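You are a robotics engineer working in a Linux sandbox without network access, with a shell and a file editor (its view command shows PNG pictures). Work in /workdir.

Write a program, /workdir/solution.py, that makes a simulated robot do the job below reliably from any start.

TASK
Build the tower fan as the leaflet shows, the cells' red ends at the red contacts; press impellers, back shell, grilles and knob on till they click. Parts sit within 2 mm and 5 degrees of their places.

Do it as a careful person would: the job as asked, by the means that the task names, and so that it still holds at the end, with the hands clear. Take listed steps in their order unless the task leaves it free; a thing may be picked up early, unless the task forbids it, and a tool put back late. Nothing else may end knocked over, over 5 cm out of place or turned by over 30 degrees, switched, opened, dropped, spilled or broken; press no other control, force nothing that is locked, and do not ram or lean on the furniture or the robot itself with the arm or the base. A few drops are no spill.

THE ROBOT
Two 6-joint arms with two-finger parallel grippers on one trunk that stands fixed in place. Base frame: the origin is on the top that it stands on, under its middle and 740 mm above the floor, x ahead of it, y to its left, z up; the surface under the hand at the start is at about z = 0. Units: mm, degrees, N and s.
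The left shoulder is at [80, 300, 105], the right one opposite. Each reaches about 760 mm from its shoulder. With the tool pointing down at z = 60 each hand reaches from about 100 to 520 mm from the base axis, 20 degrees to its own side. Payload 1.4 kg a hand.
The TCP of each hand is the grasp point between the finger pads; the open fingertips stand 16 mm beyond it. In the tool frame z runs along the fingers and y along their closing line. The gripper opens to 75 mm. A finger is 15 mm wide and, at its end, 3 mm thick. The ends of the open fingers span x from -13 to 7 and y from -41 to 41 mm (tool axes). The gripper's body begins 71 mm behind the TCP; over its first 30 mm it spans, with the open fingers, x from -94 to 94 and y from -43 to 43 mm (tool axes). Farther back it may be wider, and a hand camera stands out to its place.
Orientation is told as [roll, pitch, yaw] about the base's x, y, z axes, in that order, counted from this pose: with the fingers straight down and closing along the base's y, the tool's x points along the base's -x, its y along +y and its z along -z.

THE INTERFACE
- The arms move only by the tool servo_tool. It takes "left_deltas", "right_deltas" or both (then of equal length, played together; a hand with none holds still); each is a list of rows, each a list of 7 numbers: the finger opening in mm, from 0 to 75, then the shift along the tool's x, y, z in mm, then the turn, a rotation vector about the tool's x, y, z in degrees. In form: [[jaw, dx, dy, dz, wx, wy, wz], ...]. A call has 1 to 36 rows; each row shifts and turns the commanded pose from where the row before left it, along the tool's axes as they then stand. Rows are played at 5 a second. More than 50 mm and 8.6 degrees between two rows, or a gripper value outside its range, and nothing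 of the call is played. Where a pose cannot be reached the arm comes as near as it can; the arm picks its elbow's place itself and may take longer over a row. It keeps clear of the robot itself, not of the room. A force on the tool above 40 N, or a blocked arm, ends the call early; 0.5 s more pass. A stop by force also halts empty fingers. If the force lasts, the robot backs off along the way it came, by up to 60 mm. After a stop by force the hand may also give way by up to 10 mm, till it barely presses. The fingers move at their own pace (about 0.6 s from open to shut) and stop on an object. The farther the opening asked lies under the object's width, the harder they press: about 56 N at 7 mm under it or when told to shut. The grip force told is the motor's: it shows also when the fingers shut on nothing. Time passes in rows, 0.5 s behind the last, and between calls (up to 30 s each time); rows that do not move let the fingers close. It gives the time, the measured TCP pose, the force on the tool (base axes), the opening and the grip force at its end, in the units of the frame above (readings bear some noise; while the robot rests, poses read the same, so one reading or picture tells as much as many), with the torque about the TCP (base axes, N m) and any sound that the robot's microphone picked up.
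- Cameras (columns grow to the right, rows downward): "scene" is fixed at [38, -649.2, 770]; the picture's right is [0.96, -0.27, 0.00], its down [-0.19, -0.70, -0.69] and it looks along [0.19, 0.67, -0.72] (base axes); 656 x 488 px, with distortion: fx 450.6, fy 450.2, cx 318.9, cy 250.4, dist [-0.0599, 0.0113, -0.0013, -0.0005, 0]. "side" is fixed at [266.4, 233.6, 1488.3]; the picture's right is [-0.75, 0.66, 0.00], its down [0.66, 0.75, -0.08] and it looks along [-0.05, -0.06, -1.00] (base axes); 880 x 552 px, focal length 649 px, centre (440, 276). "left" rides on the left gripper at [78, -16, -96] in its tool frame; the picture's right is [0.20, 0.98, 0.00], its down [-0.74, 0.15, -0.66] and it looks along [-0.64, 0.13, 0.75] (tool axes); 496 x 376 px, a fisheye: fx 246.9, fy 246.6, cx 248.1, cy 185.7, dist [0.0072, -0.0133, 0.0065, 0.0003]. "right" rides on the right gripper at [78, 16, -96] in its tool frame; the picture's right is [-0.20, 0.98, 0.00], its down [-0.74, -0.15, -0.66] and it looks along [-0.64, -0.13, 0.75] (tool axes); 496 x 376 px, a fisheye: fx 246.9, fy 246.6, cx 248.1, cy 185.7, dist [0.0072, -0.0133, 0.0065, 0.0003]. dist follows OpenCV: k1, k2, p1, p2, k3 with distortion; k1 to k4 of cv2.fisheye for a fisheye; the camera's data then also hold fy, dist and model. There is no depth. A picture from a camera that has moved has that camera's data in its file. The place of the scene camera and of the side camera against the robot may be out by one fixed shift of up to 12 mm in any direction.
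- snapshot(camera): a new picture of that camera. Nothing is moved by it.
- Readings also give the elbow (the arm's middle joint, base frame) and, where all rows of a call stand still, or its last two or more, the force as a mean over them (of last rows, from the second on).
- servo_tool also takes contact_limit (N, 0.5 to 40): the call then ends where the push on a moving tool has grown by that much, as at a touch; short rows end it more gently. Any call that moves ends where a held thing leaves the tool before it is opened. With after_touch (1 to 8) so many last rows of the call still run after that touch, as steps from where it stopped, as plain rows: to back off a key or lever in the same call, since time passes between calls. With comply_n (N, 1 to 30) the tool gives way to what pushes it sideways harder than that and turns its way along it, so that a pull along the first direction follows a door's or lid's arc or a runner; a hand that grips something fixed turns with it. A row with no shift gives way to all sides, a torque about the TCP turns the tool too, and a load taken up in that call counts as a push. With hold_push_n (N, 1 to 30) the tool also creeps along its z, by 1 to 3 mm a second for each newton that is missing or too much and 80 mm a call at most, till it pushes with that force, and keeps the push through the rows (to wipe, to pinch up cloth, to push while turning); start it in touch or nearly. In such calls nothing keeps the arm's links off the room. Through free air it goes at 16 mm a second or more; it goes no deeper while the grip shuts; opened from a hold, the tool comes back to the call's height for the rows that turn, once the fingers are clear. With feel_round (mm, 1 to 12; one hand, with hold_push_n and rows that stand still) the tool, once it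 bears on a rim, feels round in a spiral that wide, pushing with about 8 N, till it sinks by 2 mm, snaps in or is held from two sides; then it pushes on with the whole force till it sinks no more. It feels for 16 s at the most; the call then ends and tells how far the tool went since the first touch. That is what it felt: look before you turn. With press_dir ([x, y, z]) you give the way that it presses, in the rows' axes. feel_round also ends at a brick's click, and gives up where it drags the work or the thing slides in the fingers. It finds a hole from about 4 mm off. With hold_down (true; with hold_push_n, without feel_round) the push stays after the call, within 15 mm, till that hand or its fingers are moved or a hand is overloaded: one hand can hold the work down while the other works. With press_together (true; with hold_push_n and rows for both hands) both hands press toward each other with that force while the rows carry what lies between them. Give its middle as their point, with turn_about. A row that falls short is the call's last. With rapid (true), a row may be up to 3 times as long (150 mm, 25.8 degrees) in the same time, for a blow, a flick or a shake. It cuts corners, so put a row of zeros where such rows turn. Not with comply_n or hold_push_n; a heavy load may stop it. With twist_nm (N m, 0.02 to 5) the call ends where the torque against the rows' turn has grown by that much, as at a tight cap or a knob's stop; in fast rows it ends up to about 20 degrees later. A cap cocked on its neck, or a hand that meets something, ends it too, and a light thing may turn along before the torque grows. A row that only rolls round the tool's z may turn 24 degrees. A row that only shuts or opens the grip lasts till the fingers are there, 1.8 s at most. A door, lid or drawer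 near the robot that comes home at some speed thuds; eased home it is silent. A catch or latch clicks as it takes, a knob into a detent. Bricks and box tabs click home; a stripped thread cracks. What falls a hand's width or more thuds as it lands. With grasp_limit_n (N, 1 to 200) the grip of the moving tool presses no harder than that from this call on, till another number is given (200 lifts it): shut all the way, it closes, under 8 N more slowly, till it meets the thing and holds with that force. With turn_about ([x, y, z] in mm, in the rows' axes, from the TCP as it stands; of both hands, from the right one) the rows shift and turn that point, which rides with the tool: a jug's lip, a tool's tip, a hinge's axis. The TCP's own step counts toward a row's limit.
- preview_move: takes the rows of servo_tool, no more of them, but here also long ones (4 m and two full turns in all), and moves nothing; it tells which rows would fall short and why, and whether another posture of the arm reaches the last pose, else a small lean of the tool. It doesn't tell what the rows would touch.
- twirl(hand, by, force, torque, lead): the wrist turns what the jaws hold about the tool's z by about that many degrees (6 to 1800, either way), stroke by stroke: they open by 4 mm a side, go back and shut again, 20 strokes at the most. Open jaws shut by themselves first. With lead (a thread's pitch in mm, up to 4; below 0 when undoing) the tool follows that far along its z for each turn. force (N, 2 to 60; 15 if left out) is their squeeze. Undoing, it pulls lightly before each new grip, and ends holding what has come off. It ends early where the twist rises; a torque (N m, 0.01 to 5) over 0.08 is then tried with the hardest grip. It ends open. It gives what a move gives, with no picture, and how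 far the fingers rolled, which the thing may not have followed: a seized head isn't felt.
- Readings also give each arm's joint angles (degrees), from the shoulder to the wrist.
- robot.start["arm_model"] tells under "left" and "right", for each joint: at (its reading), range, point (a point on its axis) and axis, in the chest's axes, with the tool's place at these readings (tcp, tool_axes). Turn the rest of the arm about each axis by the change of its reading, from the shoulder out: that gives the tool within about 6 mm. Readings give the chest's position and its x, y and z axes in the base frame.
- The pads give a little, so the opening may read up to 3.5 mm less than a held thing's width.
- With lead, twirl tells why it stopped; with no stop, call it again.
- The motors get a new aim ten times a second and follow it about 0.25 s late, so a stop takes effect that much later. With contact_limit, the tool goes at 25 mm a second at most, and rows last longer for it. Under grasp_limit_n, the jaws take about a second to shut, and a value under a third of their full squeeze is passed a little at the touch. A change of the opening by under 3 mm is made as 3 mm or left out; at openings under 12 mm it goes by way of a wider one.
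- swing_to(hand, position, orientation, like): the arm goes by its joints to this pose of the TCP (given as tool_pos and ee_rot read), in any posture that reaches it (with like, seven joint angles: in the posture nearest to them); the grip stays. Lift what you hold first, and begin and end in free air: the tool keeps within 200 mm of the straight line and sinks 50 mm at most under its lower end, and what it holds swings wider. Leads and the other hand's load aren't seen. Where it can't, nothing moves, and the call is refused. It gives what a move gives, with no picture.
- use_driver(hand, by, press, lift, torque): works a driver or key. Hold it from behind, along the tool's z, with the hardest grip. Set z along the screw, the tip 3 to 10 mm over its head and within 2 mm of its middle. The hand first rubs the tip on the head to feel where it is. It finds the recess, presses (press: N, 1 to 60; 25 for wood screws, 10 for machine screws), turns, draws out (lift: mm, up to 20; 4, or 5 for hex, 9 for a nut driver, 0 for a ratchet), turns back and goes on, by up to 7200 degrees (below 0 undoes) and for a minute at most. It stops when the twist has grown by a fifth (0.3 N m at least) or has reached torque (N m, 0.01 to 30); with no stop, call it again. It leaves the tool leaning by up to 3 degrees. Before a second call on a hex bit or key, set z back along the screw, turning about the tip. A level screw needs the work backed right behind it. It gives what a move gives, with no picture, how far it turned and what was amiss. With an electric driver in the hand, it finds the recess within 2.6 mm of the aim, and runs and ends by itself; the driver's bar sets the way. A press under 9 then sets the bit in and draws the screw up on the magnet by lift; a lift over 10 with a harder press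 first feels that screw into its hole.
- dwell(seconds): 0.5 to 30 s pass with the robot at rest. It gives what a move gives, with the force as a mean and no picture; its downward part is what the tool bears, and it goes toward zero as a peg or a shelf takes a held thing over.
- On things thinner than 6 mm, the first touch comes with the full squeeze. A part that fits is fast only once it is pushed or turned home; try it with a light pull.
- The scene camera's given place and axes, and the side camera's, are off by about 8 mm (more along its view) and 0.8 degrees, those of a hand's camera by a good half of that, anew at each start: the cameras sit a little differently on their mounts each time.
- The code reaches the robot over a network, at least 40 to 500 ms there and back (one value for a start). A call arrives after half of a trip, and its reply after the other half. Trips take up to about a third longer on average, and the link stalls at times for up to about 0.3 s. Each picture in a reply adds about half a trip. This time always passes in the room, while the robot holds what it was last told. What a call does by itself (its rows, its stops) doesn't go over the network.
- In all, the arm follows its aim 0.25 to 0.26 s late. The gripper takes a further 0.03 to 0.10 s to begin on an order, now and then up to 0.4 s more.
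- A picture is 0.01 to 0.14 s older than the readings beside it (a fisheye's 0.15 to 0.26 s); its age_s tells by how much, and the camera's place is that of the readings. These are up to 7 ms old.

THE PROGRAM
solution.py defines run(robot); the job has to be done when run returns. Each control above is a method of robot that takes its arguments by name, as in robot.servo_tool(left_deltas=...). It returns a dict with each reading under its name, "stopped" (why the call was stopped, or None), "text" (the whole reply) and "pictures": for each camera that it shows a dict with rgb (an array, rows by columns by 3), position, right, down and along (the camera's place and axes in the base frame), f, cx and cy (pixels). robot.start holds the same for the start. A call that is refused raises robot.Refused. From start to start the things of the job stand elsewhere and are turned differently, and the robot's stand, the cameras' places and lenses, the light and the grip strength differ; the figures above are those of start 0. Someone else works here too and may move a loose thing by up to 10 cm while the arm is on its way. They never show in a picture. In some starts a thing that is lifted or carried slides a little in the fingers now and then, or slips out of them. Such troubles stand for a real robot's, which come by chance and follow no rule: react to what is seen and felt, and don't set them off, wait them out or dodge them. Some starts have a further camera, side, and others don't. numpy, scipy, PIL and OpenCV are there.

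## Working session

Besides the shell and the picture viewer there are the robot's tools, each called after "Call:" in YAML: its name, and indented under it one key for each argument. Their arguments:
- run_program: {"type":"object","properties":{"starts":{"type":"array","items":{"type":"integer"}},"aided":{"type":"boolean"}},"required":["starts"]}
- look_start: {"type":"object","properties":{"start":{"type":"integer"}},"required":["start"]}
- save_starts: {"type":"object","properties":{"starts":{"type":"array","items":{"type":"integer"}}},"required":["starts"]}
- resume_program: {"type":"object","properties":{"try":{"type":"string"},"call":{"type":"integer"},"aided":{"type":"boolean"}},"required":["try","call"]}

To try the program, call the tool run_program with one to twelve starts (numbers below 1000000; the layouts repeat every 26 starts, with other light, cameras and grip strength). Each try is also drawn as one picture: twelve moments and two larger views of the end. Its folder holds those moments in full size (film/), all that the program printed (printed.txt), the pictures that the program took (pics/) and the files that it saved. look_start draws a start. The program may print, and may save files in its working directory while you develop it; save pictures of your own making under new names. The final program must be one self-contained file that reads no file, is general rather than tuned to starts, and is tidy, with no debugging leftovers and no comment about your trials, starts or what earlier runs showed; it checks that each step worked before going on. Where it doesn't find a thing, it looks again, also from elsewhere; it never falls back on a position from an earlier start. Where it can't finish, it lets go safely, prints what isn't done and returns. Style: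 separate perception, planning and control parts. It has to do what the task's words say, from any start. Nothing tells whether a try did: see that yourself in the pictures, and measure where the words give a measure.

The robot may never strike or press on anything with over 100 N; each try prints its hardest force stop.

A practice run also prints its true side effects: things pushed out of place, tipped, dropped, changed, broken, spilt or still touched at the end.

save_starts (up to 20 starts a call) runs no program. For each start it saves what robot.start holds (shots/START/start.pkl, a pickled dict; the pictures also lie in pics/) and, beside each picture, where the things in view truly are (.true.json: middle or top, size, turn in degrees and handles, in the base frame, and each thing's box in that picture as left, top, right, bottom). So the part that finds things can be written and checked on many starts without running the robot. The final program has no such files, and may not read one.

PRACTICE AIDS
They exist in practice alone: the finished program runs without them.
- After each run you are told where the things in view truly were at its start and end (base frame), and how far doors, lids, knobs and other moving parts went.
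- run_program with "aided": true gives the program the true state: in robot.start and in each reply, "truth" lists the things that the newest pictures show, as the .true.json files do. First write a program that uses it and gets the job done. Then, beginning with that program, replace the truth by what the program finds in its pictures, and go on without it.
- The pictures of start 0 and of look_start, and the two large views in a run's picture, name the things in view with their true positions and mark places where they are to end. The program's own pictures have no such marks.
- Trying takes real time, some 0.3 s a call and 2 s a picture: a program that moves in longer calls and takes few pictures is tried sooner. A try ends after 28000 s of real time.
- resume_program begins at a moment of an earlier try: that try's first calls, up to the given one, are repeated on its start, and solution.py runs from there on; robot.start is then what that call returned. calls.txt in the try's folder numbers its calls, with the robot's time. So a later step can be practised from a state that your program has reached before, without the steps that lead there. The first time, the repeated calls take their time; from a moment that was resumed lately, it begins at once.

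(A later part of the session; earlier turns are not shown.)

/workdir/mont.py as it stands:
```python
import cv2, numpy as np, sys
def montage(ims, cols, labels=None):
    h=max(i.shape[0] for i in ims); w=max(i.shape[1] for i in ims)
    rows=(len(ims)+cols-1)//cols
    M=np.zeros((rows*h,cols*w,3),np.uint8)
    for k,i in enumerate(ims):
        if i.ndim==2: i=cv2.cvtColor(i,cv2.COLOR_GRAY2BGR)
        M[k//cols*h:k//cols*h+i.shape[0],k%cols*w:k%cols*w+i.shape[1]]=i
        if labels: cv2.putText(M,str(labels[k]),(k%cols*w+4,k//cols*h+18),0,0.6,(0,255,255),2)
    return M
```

```bash
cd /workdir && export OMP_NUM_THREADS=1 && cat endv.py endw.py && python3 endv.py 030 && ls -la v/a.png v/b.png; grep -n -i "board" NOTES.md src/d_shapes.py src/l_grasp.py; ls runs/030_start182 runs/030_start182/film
```

```text
import sys,glob,cv2,numpy as np
from mont import montage
run=sys.argv[1]; ds=sorted(glob.glob(f'runs/{run}_start*'),key=lambda d:int(d.split('start')[1]))
A=[];B=[];L=[]
for d in ds:
    f=sorted((f for f in glob.glob(d+'/pics/*.png') if '/000_' not in f),key=lambda f:int(f.split('/')[-1].split('_')[0]))
    A.append(cv2.resize(cv2.imread(f[-1]),None,fx=.7,fy=.7,interpolation=cv2.INTER_AREA))
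    im=cv2.imread(sorted(glob.glob(d+'/film/*.png'))[-1]); h,w=im.shape[:2]
    B.append(cv2.resize(im[int(h*.18):int(h*.85),int(w*.25):int(w*.85)],(347,290),interpolation=cv2.INTER_CUBIC)); L.append(d.split('start')[1])
cv2.imwrite('v/a.png',montage(A,4,L)); cv2.imwrite('v/b.png',montage(B,4,L))
import sys,glob,cv2,numpy as np
from mont import montage
run=sys.argv[1]; ds=sorted(glob.glob(f'runs/{run}_start*'),key=lambda d:int(d.split('start')[1]))
A=[];B=[];L=[]
def masks(im):
    h=cv2.cvtColor(im,cv2.COLOR_BGR2HSV).astype(int); H,S,V=h.transpose(2,0,1)
    return (H>28)&(H<55)&(S>70)&(V>110), (H>98)&(H<120)&(S>110)&(V>60), (S<35)&(V>175)
for d in ds:
    f=sorted((f for f in glob.glob(d+'/pics/*.png') if '/000_' not in f),key=lambda f:int(f.split('/')[-1].split('_')[0]))
    ims=[cv2.imread(x) for x in f]; M=[masks(i) for i in ims]
    near=lambda m,k: cv2.dilate(m.astype(np.uint8),np.ones((k,k),np.uint8))>0
    sc=[]
    for (lime,blue,white) in M:
        n,lab,st,_=cv2.connectedComponentsWithStats((lime&near(blue,31)).astype(np.uint8)); a=sorted(st[1:,4])[::-1]+[0,0]
        sc.append(min(a[1],1500)*(a[1]>.5*a[0]))
    i=int(np.argmax(sc)); A.append(cv2.resize(ims[i],None,fx=.7,fy=.7,interpolation=cv2.INTER_AREA))
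    def rings(m):
        w=cv2.morphologyEx(m[2].astype(np.uint8),cv2.MORPH_CLOSE,np.ones((9,9),np.uint8))>0
        return (w&near(m[1],41))[:, 90:400].sum()
    j=max(range(len(f)-22,len(f)-6),key=lambda j:rings(M[j])*(1+.04*(j-len(f)+22))); B.append(cv2.resize(ims[j],None,fx=.7,fy=.7,interpolation=cv2.INTER_AREA)); L.append(d.split('start')[1])
cv2.imwrite('v/a.png',montage(A,4,L)); cv2.imwrite('v/b.png',montage(B,4,L))
-rw-r--r-- 1 agent agent 1606090 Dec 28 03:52 v/a.png
-rw-r--r-- 1 agent agent 1616188 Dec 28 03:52 v/b.png
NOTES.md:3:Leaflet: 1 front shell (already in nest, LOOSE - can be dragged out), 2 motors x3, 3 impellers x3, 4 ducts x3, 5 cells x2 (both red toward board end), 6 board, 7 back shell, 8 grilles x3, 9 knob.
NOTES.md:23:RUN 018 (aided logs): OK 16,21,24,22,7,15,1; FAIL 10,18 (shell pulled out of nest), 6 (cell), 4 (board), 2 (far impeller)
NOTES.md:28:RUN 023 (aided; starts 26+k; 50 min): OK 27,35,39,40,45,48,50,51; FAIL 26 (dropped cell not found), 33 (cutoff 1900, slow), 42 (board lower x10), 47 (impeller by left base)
src/d_shapes.py:10:BOARD_X = -131.5
src/d_shapes.py:18:BOARD_TUBES = [(-1, 9, 1, 14), (-1, 4.5, 14, 51)]
src/d_shapes.py:100:                         ring(-4.8, BACK_TOP, spacing / 2, BLUE, BOARD_X)]
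src/d_shapes.py:164:def board_outline(eye, spacing):
src/d_shapes.py:167:    return in_sight(np.vstack([edge] + holes), eye, BOARD_TUBES)
src/d_shapes.py:187:BOARD = Kind('board', board_outline, 'leaf', 180, [(0, -10, 17, 3), (0, 10, 17, 3), (0, 0, 8, 14), (0, 0, 3.5, 51)])
src/d_shapes.py:191:KIT = {MOTOR: 3, IMPELLER: 3, DUCT: 3, CELL: 2, BOARD: 1, BACK: 1, GRILLE: 3, KNOB: 1}
src/l_grasp.py:23:    BOARD: Handling(7.5, 12.8, (0, 90, 180, 270), -3.0, 16.7, (7.2,), 0.5, 6, False),
src/l_grasp.py:29:         CELL: [(-73.5, -15.5), (-73.5, 15.5)], BOARD: [(BOARD_X, 0)], BACK: [(0, 0)],
src/l_grasp.py:30:         GRILLE: [(x, 0) for x in WELLS], KNOB: [(BOARD_X, 0)]}
runs/030_start182:
calls.txt
film
film.png
pics
printed.txt
solution.py

runs/030_start182/film:
00_0s.png
01_47s.png
02_78s.png
03_147s.png
04_206s.png
05_267s.png
06_375s.png
07_467s.png
08_651s.png
09_903s.png
10_1011s.png
11_1144s.png
```

View /workdir/runs/030_start189/film.png

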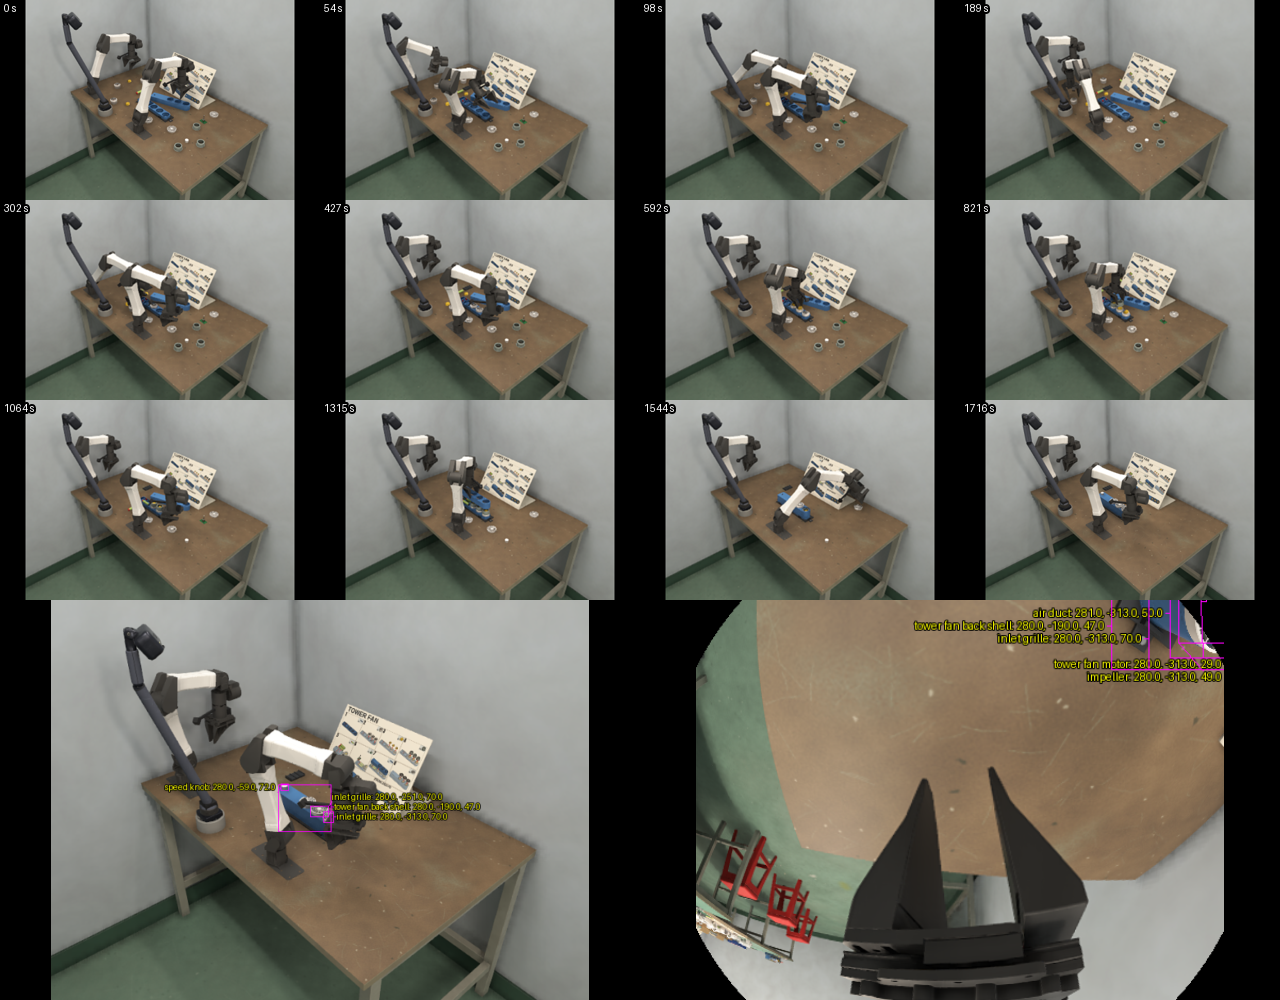

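```bash
cd /workdir && export OMP_NUM_THREADS=1 && cat > bv.py <<'E'
import glob,cv2,numpy as np,sys
from mont import montage
A=[];L=[]
for k in (189,203,182,191):
    f=sorted((f for f in glob.glob(f'runs/030_start{k}/pics/*.png') if '/000_' not in f),key=lambda f:int(f.split('/')[-1].split('_')[0]))
    sc=[]
    for x in f:
        im=cv2.imread(x); h=cv2.cvtColor(im,cv2.COLOR_BGR2HSV).astype(int); H,S,V=h.transpose(2,0,1)
        m=((H>58)&(H<88)&(S>130)&(V>50)).astype(np.uint8); m=cv2.morphologyEx(m,cv2.MORPH_CLOSE,np.ones((7,7),np.uint8))
        n,lab,st,c=cv2.connectedComponentsWithStats(m)
        if n>1:
            i=1+st[1:,4].argmax()
            if st[i,2]<170 and st[i,3]<170: sc.append((st[i,4],x,c[i]))
    sc.sort(key=lambda s:-s[0])
    for a,x,c in sorted(sc[:9:3],key=lambda s:s[1]):
        im=cv2.imread(x); cr=cv2.getRectSubPix(im,(150,150),tuple(map(float,c))); A.append(cv2.resize(cr,None,fx=2.2,fy=2.2,interpolation=cv2.INTER_CUBIC)); L.append(f'{k} {x.split("/")[-1]}')
cv2.imwrite('v/c.png',montage(A,3,L))
E
python3 bv.py
```

```text
(no output)
```

View /workdir/v/c.png

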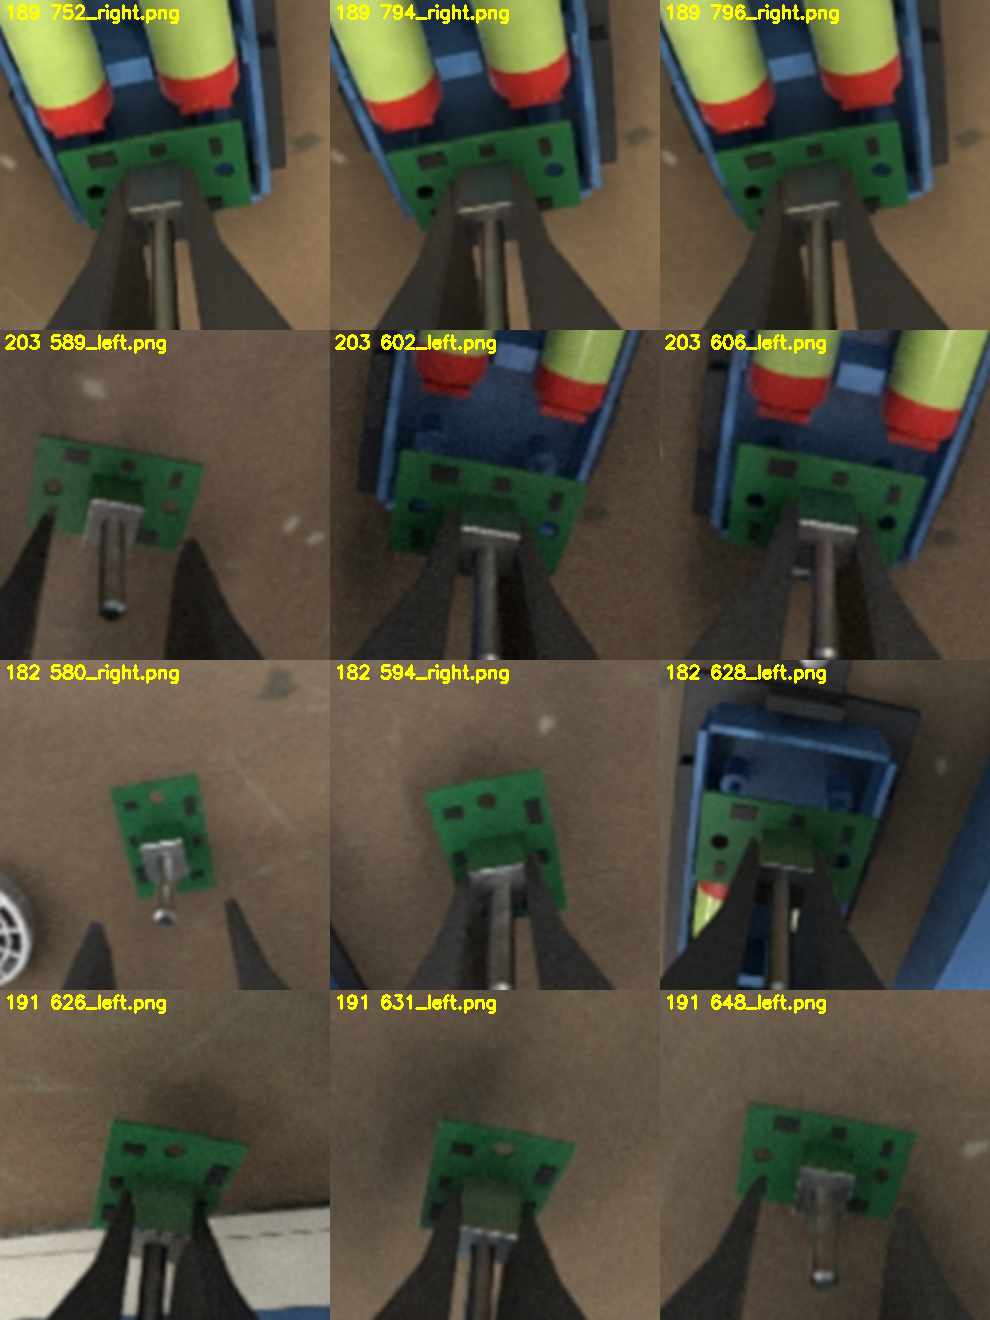

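```bash
cd /workdir && export OMP_NUM_THREADS=1 && cp v/a.png v/end_last.png && cp v/b.png v/end_film.png && python3 endw.py 030 && cp fan.py best_030.py && cmp solution.py best_030.py && cmp runs/030_start182/solution.py solution.py && echo same
```

```text
same
```

View /workdir/v/a.png

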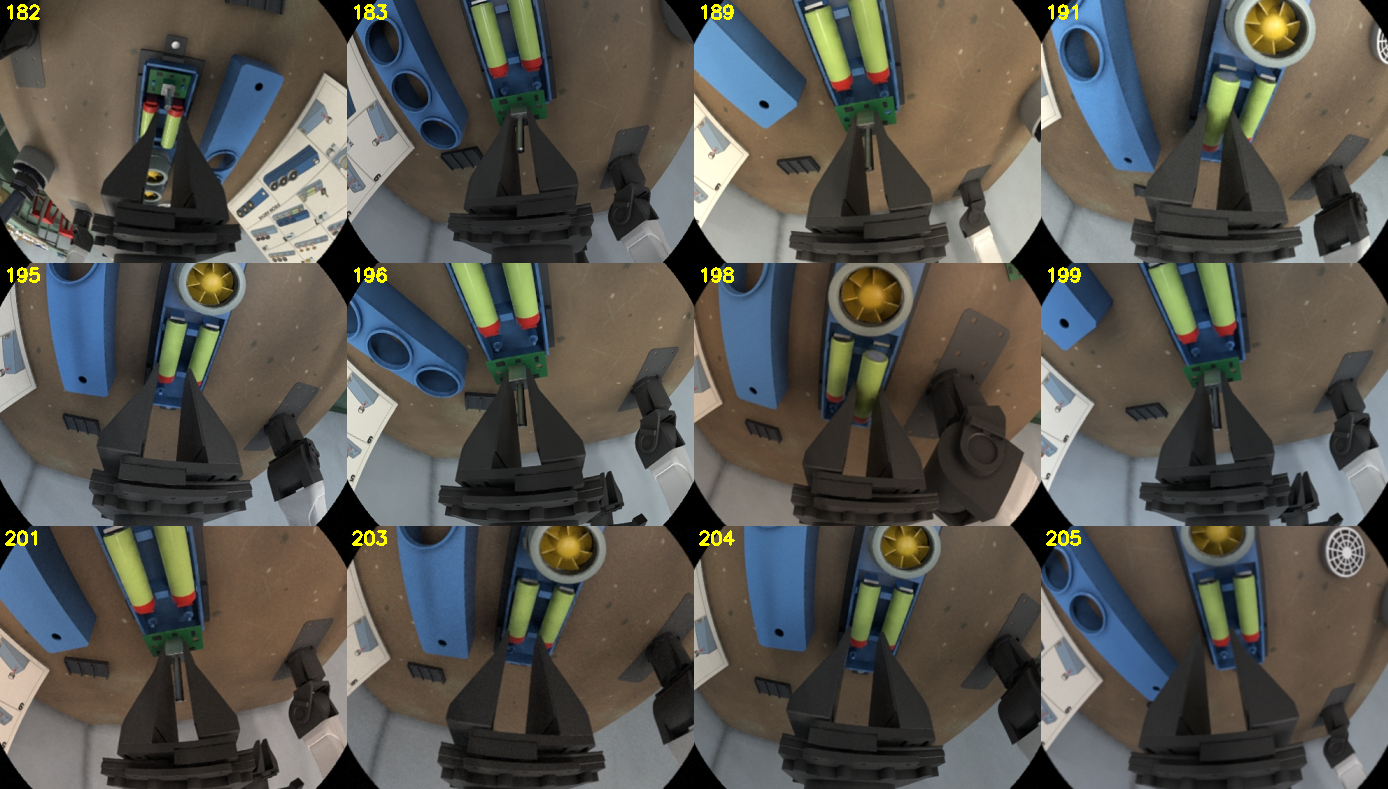

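View /workdir/v/b.png

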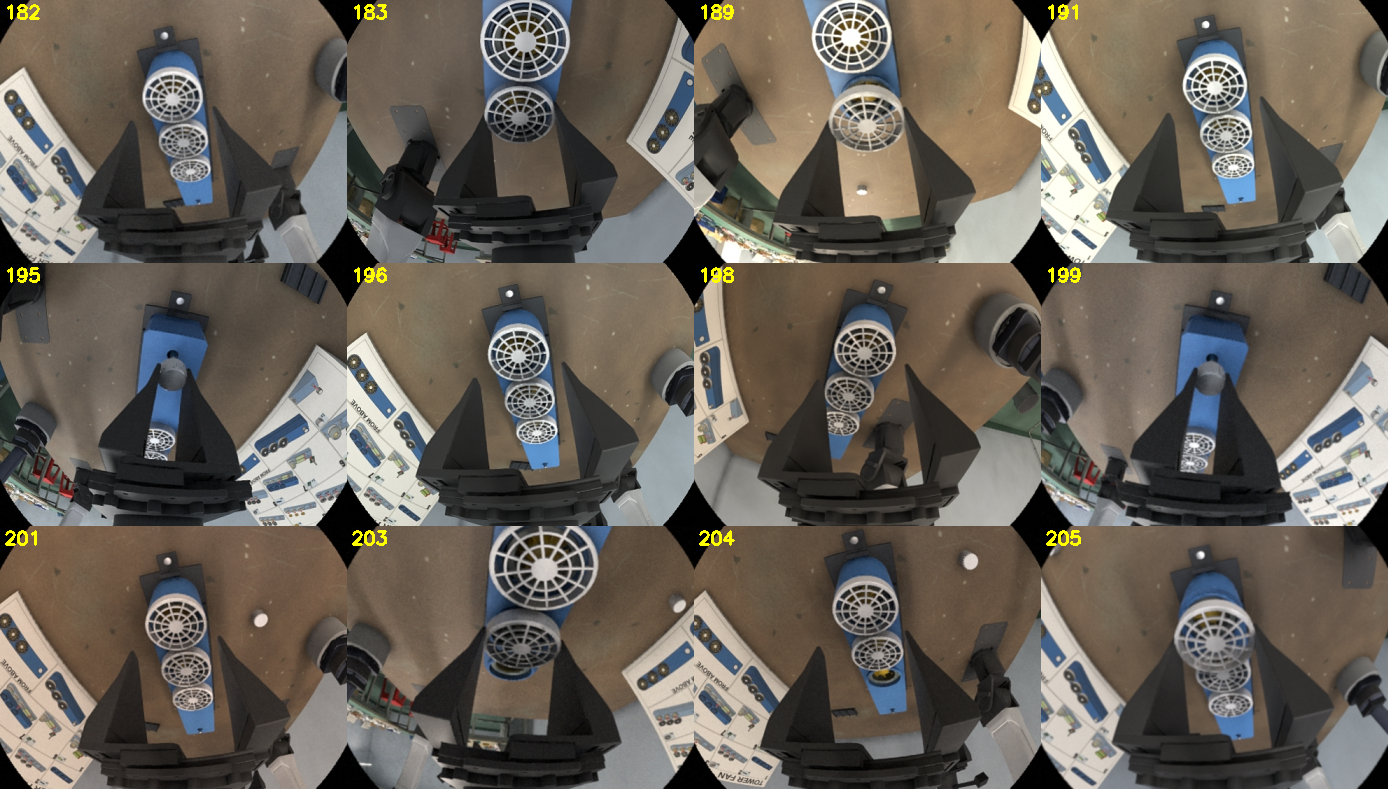

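View /workdir/v/end_film.png

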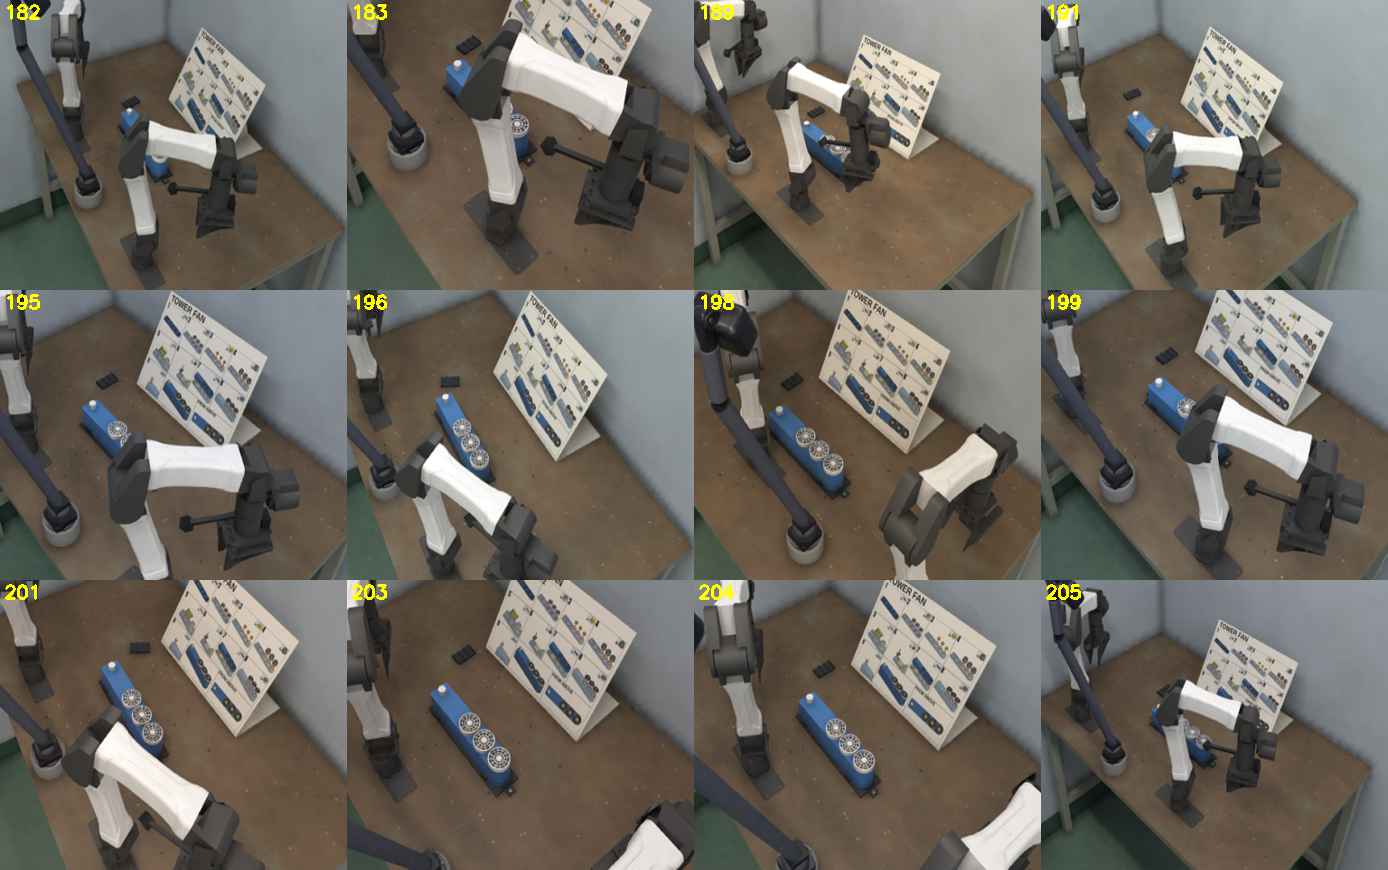

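```bash
cd /workdir && export OMP_NUM_THREADS=1 && cat > g3.py <<'E'
import glob,cv2,numpy as np,sys
from mont import montage
A=[];L=[]
for k in (183,189,195,205):
    f=sorted((f for f in glob.glob(f'runs/030_start{k}/pics/*.png') if '/000_' not in f),key=lambda f:int(f.split('/')[-1].split('_')[0]))
    def white(x):
        h=cv2.cvtColor(cv2.imread(x),cv2.COLOR_BGR2HSV).astype(int); H,S,V=h.transpose(2,0,1)
        blue=cv2.dilate(((H>98)&(H<120)&(S>110)&(V>60)).astype(np.uint8),np.ones((41,41),np.uint8))>0
        return ((S<35)&(V>175)&blue).sum()
    c=sorted(sorted(f[-16:],key=white)[-3:]+[f[-1]],key=f.index)
    for x in c: A.append(cv2.resize(cv2.imread(x),None,fx=.7,fy=.7,interpolation=cv2.INTER_AREA)); L.append(f'{k} {x.split("/")[-1]}')
cv2.imwrite('v/c.png',montage(A,4,L))
E
python3 g3.py; head -3 runs/030_start205/calls.txt; cat src/m_arm.py
```

```text
1 1.0 s swing_to
2 2.2 s swing_to
3 6.9 s servo_tool
# ================================================================ control: one arm

STIFFNESS = np.array([80, 80, 80, 10, 10, 10]) * RAD    # N m for a degree
SHOULDER_ALONE = np.eye(6)[1]


class Arm:
    """Moves one arm by its joints, allowing for their offsets, play and friction."""

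    def __init__(self, robot, hand):
        self.robot, self.hand, self.side = robot, hand, SIDES[hand]
        self.reply = robot.start
        self.aim = read_tool(robot.start, hand)
        self.q = read_joints(robot.start, hand)
        self.rig = Rig(self.side, self.q)
        self.way = np.zeros(6)
        self.bias, self.drag = np.array([0, -0.1, -0.12, -0.05, 0, 0]), np.array([0.36, 0.78, 0.93, 0.74, 0.7, 0.6])
        self.jaw = 75.0
        self.load = None
        self.clicked = False

    @property
    def angles(self):
        return self.rig.angles(self.q, self.way)

    @property
    def tool(self):
        return self.rig.tool(self.angles)

    @property
    def width(self):
        return self.reply[self.hand + '_grip_width']

    def friction(self, q):
        """How far each joint trails its aim. The shoulder does so the more, the farther it leans out."""
        return self.drag + SHOULDER_ALONE * 0.82 * max(-0.3, math.sin(q[1] * RAD))

    def snapshot(self):
        picture = Picture(self.robot.snapshot(camera=self.hand)['pictures'][self.hand], self.width)
        return View(picture, self.rig, self.q, self.way)

    def look(self):
        view = self.snapshot()
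        hide_hand(view.picture, self.rig.mount)
        return view

    def row(self, before, tool):
        return [self.jaw] + twist_of(inv(before) @ tool).round(5).tolist()

    def rows_to(self, aims):
        """A row for each aim, which are joint readings, and more rows where one would be too long."""
        rows, tool, last = [], self.aim, inverse(self.side, self.aim)
        for aim in aims:
            step = twist_of(inv(tool) @ forward(self.side, aim))
            count = 1 + int(max(norm(step[:3]) / 45, norm(step[3:]) / 8))
            for part in range(1, count + 1):
                before, tool = tool, forward(self.side, last + (aim - last) * part / count)
                rows.append(self.row(before, tool))
            last = aim
        return rows

    def send(self, aims, jaw=None):
        self.jaw = self.jaw if jaw is None else float(np.clip(jaw, 0, 75))
        rows = self.rows_to(aims)
        for first in range(0, len(rows), 36):
            self.reply = self.robot.servo_tool(**{self.hand + '_deltas': rows[first:first + 36]})
            self.clicked |= any(sound in str(self.reply.get('heard')) for sound in ('snap', 'click'))
            cause = self.reply['stopped'] or next((key for key in self.reply if 'out of reach' in key), None)
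            if cause:
                self.aim = read_tool(self.reply, self.hand)
                self.aim_here()
                raise Trouble(f'the {self.hand} arm was stopped: {cause}')
        self.aim = forward(self.side, aims[-1])
        self.take_readings(aims)

    def aim_here(self):
        """The arm's aim isn't told, and drifts from the sum of its rows. A swing to where it stands settles it."""
        here, hand = self.reply, self.hand
        with contextlib.suppress(self.robot.Refused):
            self.reply = self.robot.swing_to(hand=hand, position=list(here[hand + '_tool_pos']),
                                             orientation=list(here[hand + '_ee_rot']),
                                             like=list(here[hand + '_joint angles']))
            self.aim = read_tool(here, hand)
        self.take_readings([])

    def take_readings(self, aims):
        """Reads the joints, and works out from the aims on the way which way each of them last turned."""
        q, turns, before = read_joints(self.reply, self.hand), [], self.q
        for aim in aims:
            band = self.friction(aim) + 0.3
            turns.append(np.clip(before, aim - self.bias - band, aim - self.bias + band) - before)
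            before = before + turns[-1]
        for turn in turns + [np.where(abs(before - self.q) > 0.3, 0, q - before)]:
            self.way = np.clip(self.way + np.where(abs(turn) > 0.06, turn, 0) / 0.15, -1, 1)
        self.q = q

    def aims_for(self, path):
        """Aims that lead the links through the angles of a path. Joints that need not turn are left at rest."""
        aims, last, way, lead = [], self.angles, self.way, np.zeros(6)
        for angles in path:
            turns = abs(angles - last) > 0.12
            way = np.where(turns, np.sign(angles - last), way)
            last, lead = np.where(turns, angles, last), np.where(turns, way * self.friction(angles), lead)
            aims.append(np.where(lead != 0, angles - self.rig.offset + self.rig.play * way + lead, self.q) + self.bias)
        return aims

    def reaches(self, path):
        """Whether the robot would let the arm go all along a path of link angles."""
        aims = self.aims_for(path)[::-math.ceil(len(path) / 36)][::-1]
        tools = [self.aim] + [forward(self.side, aim) for aim in aims]
        rows = [self.row(before, tool) for before, tool in itertools.pairwise(tools)]
        return not any('fall short' in key for key in self.robot.preview_move(**{self.hand + '_deltas': rows}))

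    def follow(self, path, jaw=None, rest=1, free=True, force=0.0):
        """Moves along a path of link angles, and bears down with a force. In free air it learns from where it ends."""
        start, aims = self.angles, [aim + self.bearing_down(force) for aim in self.aims_for(path)]
        self.send(aims + aims[-1:] * rest, jaw)
        if free and rest:
            run = path[-1] - (path[-3] if len(path) > 2 else start)
            miss = (abs(run) > 0.5) * np.clip(path[-1] - self.angles, -0.5, 0.5)
            self.bias = np.clip(self.bias + 0.12 * miss, -0.6, 0.6)
            self.drag = np.clip(self.drag + 0.05 * miss * np.sign(run), 0.2, 1.3)

    def go_straight(self, tool, step=12, free=True, force=0.0):
        path = straight(self.rig, self.tool, tool, step)
        if len(path) > 2 and not self.reaches(path):
            raise Trouble(f'the robot is in the way of its {self.hand} arm')
        self.follow(path, free=free, force=force)

    def rise(self, height):
        self.go_straight(raised(self.tool, height), 8, False)

    def relax(self):
        self.send([self.q + self.bias])

    def grip(self, jaw):
        self.relax()
        self.send([inverse(self.side, self.aim)], jaw)

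    def grips(self, width):
        """Shuts the fingers, and tells whether they hold a thing of a width. If not, opens them again."""
        opening = self.jaw
        self.grip(0)
        holding = abs(self.width - width) < 3.5
        if not holding:
            self.grip(opening)
        return holding

    def lower(self, tool, slack):
        """Comes straight down to a pose, and tries again till its height is right within slack."""
        allowance = np.zeros(3)
        for _ in range(7):
            self.go_straight(pose(allowance) @ tool, 5, False)
            miss = (self.tool - tool)[:3, 3]
            if abs(miss[2]) < slack and norm(miss[:2]) < 3.5:
                return
            if miss[2] > 0 and self.reply[self.hand + '_ft_force'][2] > 9:
                raise Trouble(f'the {self.hand} hand has come down on something')
            allowance = np.clip(allowance - 0.35 * miss, -3, 3)
            self.go_straight(raised(tool, 9), 5)
        raise Trouble(f'the {self.hand} hand does not get down to its place')

    def sinking(self):
        """The joints' turns that lower the tool by a millimetre."""
        return np.linalg.solve(jacobian(self.side, self.angles, self.tool[:3, 3]), [0, 0, -1, 0, 0, 0])

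    def settle(self, tool):
        """Comes closely to a pose near by. Each joint backs off first, since it can't make a very small step."""
        goal = reach(self.rig, tool, 1.0)
        if goal is None:
            raise Trouble(f'the {self.hand} arm does not reach its place')
        back = 4 * self.sinking()
        back = np.where(abs(back) > 0.1, np.sign(back), np.where(self.way < 0, -1, 1)) * np.maximum(abs(back), 0.9)
        for _ in range(5):
            miss = twist_of(inv(tool) @ self.tool)
            if norm(miss[:2]) < 2.2 and abs(miss[2]) < 2 and norm(miss[3:]) < 1:
                return
            self.follow([goal - back] * 2 + [goal - back / 2, goal])

    def dipped(self, held, depth):
        """The links' angles when the shoulder alone has lowered a frame that is held in the tool by a depth."""
        slope = jacobian(self.side, self.angles, (self.tool @ held)[:3, 3])[2, 1]
        return self.angles - SHOULDER_ALONE * depth / slope

    def poised(self, held, tool, height):
        """The pose near by from which the shoulder alone lowers a held frame by a height to a pose of the tool."""
        return self.rig.tool(self.dipped(held, -height)) @ inv(self.tool) @ tool

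    def miss(self, held, frame, span):
        """By how much a held frame would miss another if the shoulder lowered it: x, y, and the turn at span mm."""
        at = self.rig.tool(self.dipped(held, (self.tool @ held - frame)[2, 3])) @ held
        return np.array([*(frame - at)[:2, 3], wrap(yaw_of(frame) - yaw_of(at)) * RAD * span])

    def trim(self, held, frame, span, slack):
        """Turns the wrist, in several tries, till a held frame would miss another by less than slack."""
        allowance, resting = np.zeros(6), (self.q + self.bias)[:3]
        for _ in range(10):
            miss = self.miss(held, frame, span)
            miss[2] *= abs(miss[2]) > 0.7 * slack
            slope = jacobian(self.side, self.angles, (self.tool @ held)[:3, 3])[[0, 1, 5], 3:]
            slope[2] *= RAD * max(span, 1)
            turn = np.linalg.solve(slope, miss)
            turn = np.append(np.zeros(3), turn * (abs(turn) * norm(slope.T) > 0.7 * slack))
            if not slack < norm(miss) < 9 or not turn.any():
                return
            goal = self.angles + turn
            first, last = self.aims_for([goal - np.sign(turn) * np.where(abs(turn) < 0.5, 0.9, 0.2), goal])
            first[:3] = last[:3] = resting
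            self.send([first] * 2 + [last + allowance * (turn != 0)] * 2)
            allowance += 0.25 * (turn != 0) * (goal - self.angles)

    def bearing_down(self, force):
        """How far beyond the joints their aims must lie for the hand, or what it holds, to press down with a force."""
        at = (self.tool @ self.load.held if self.load else self.tool)[:3, 3]
        return -force * jacobian(self.side, self.angles, at)[2] / RAD / 1000 / STIFFNESS

    def press(self, force):
        lead = np.sign(self.sinking()) * (abs(self.sinking()) > 0.02) * self.friction(self.q) / 2
        self.send([self.q + self.bias + lead + self.bearing_down(force)] * 3)
```

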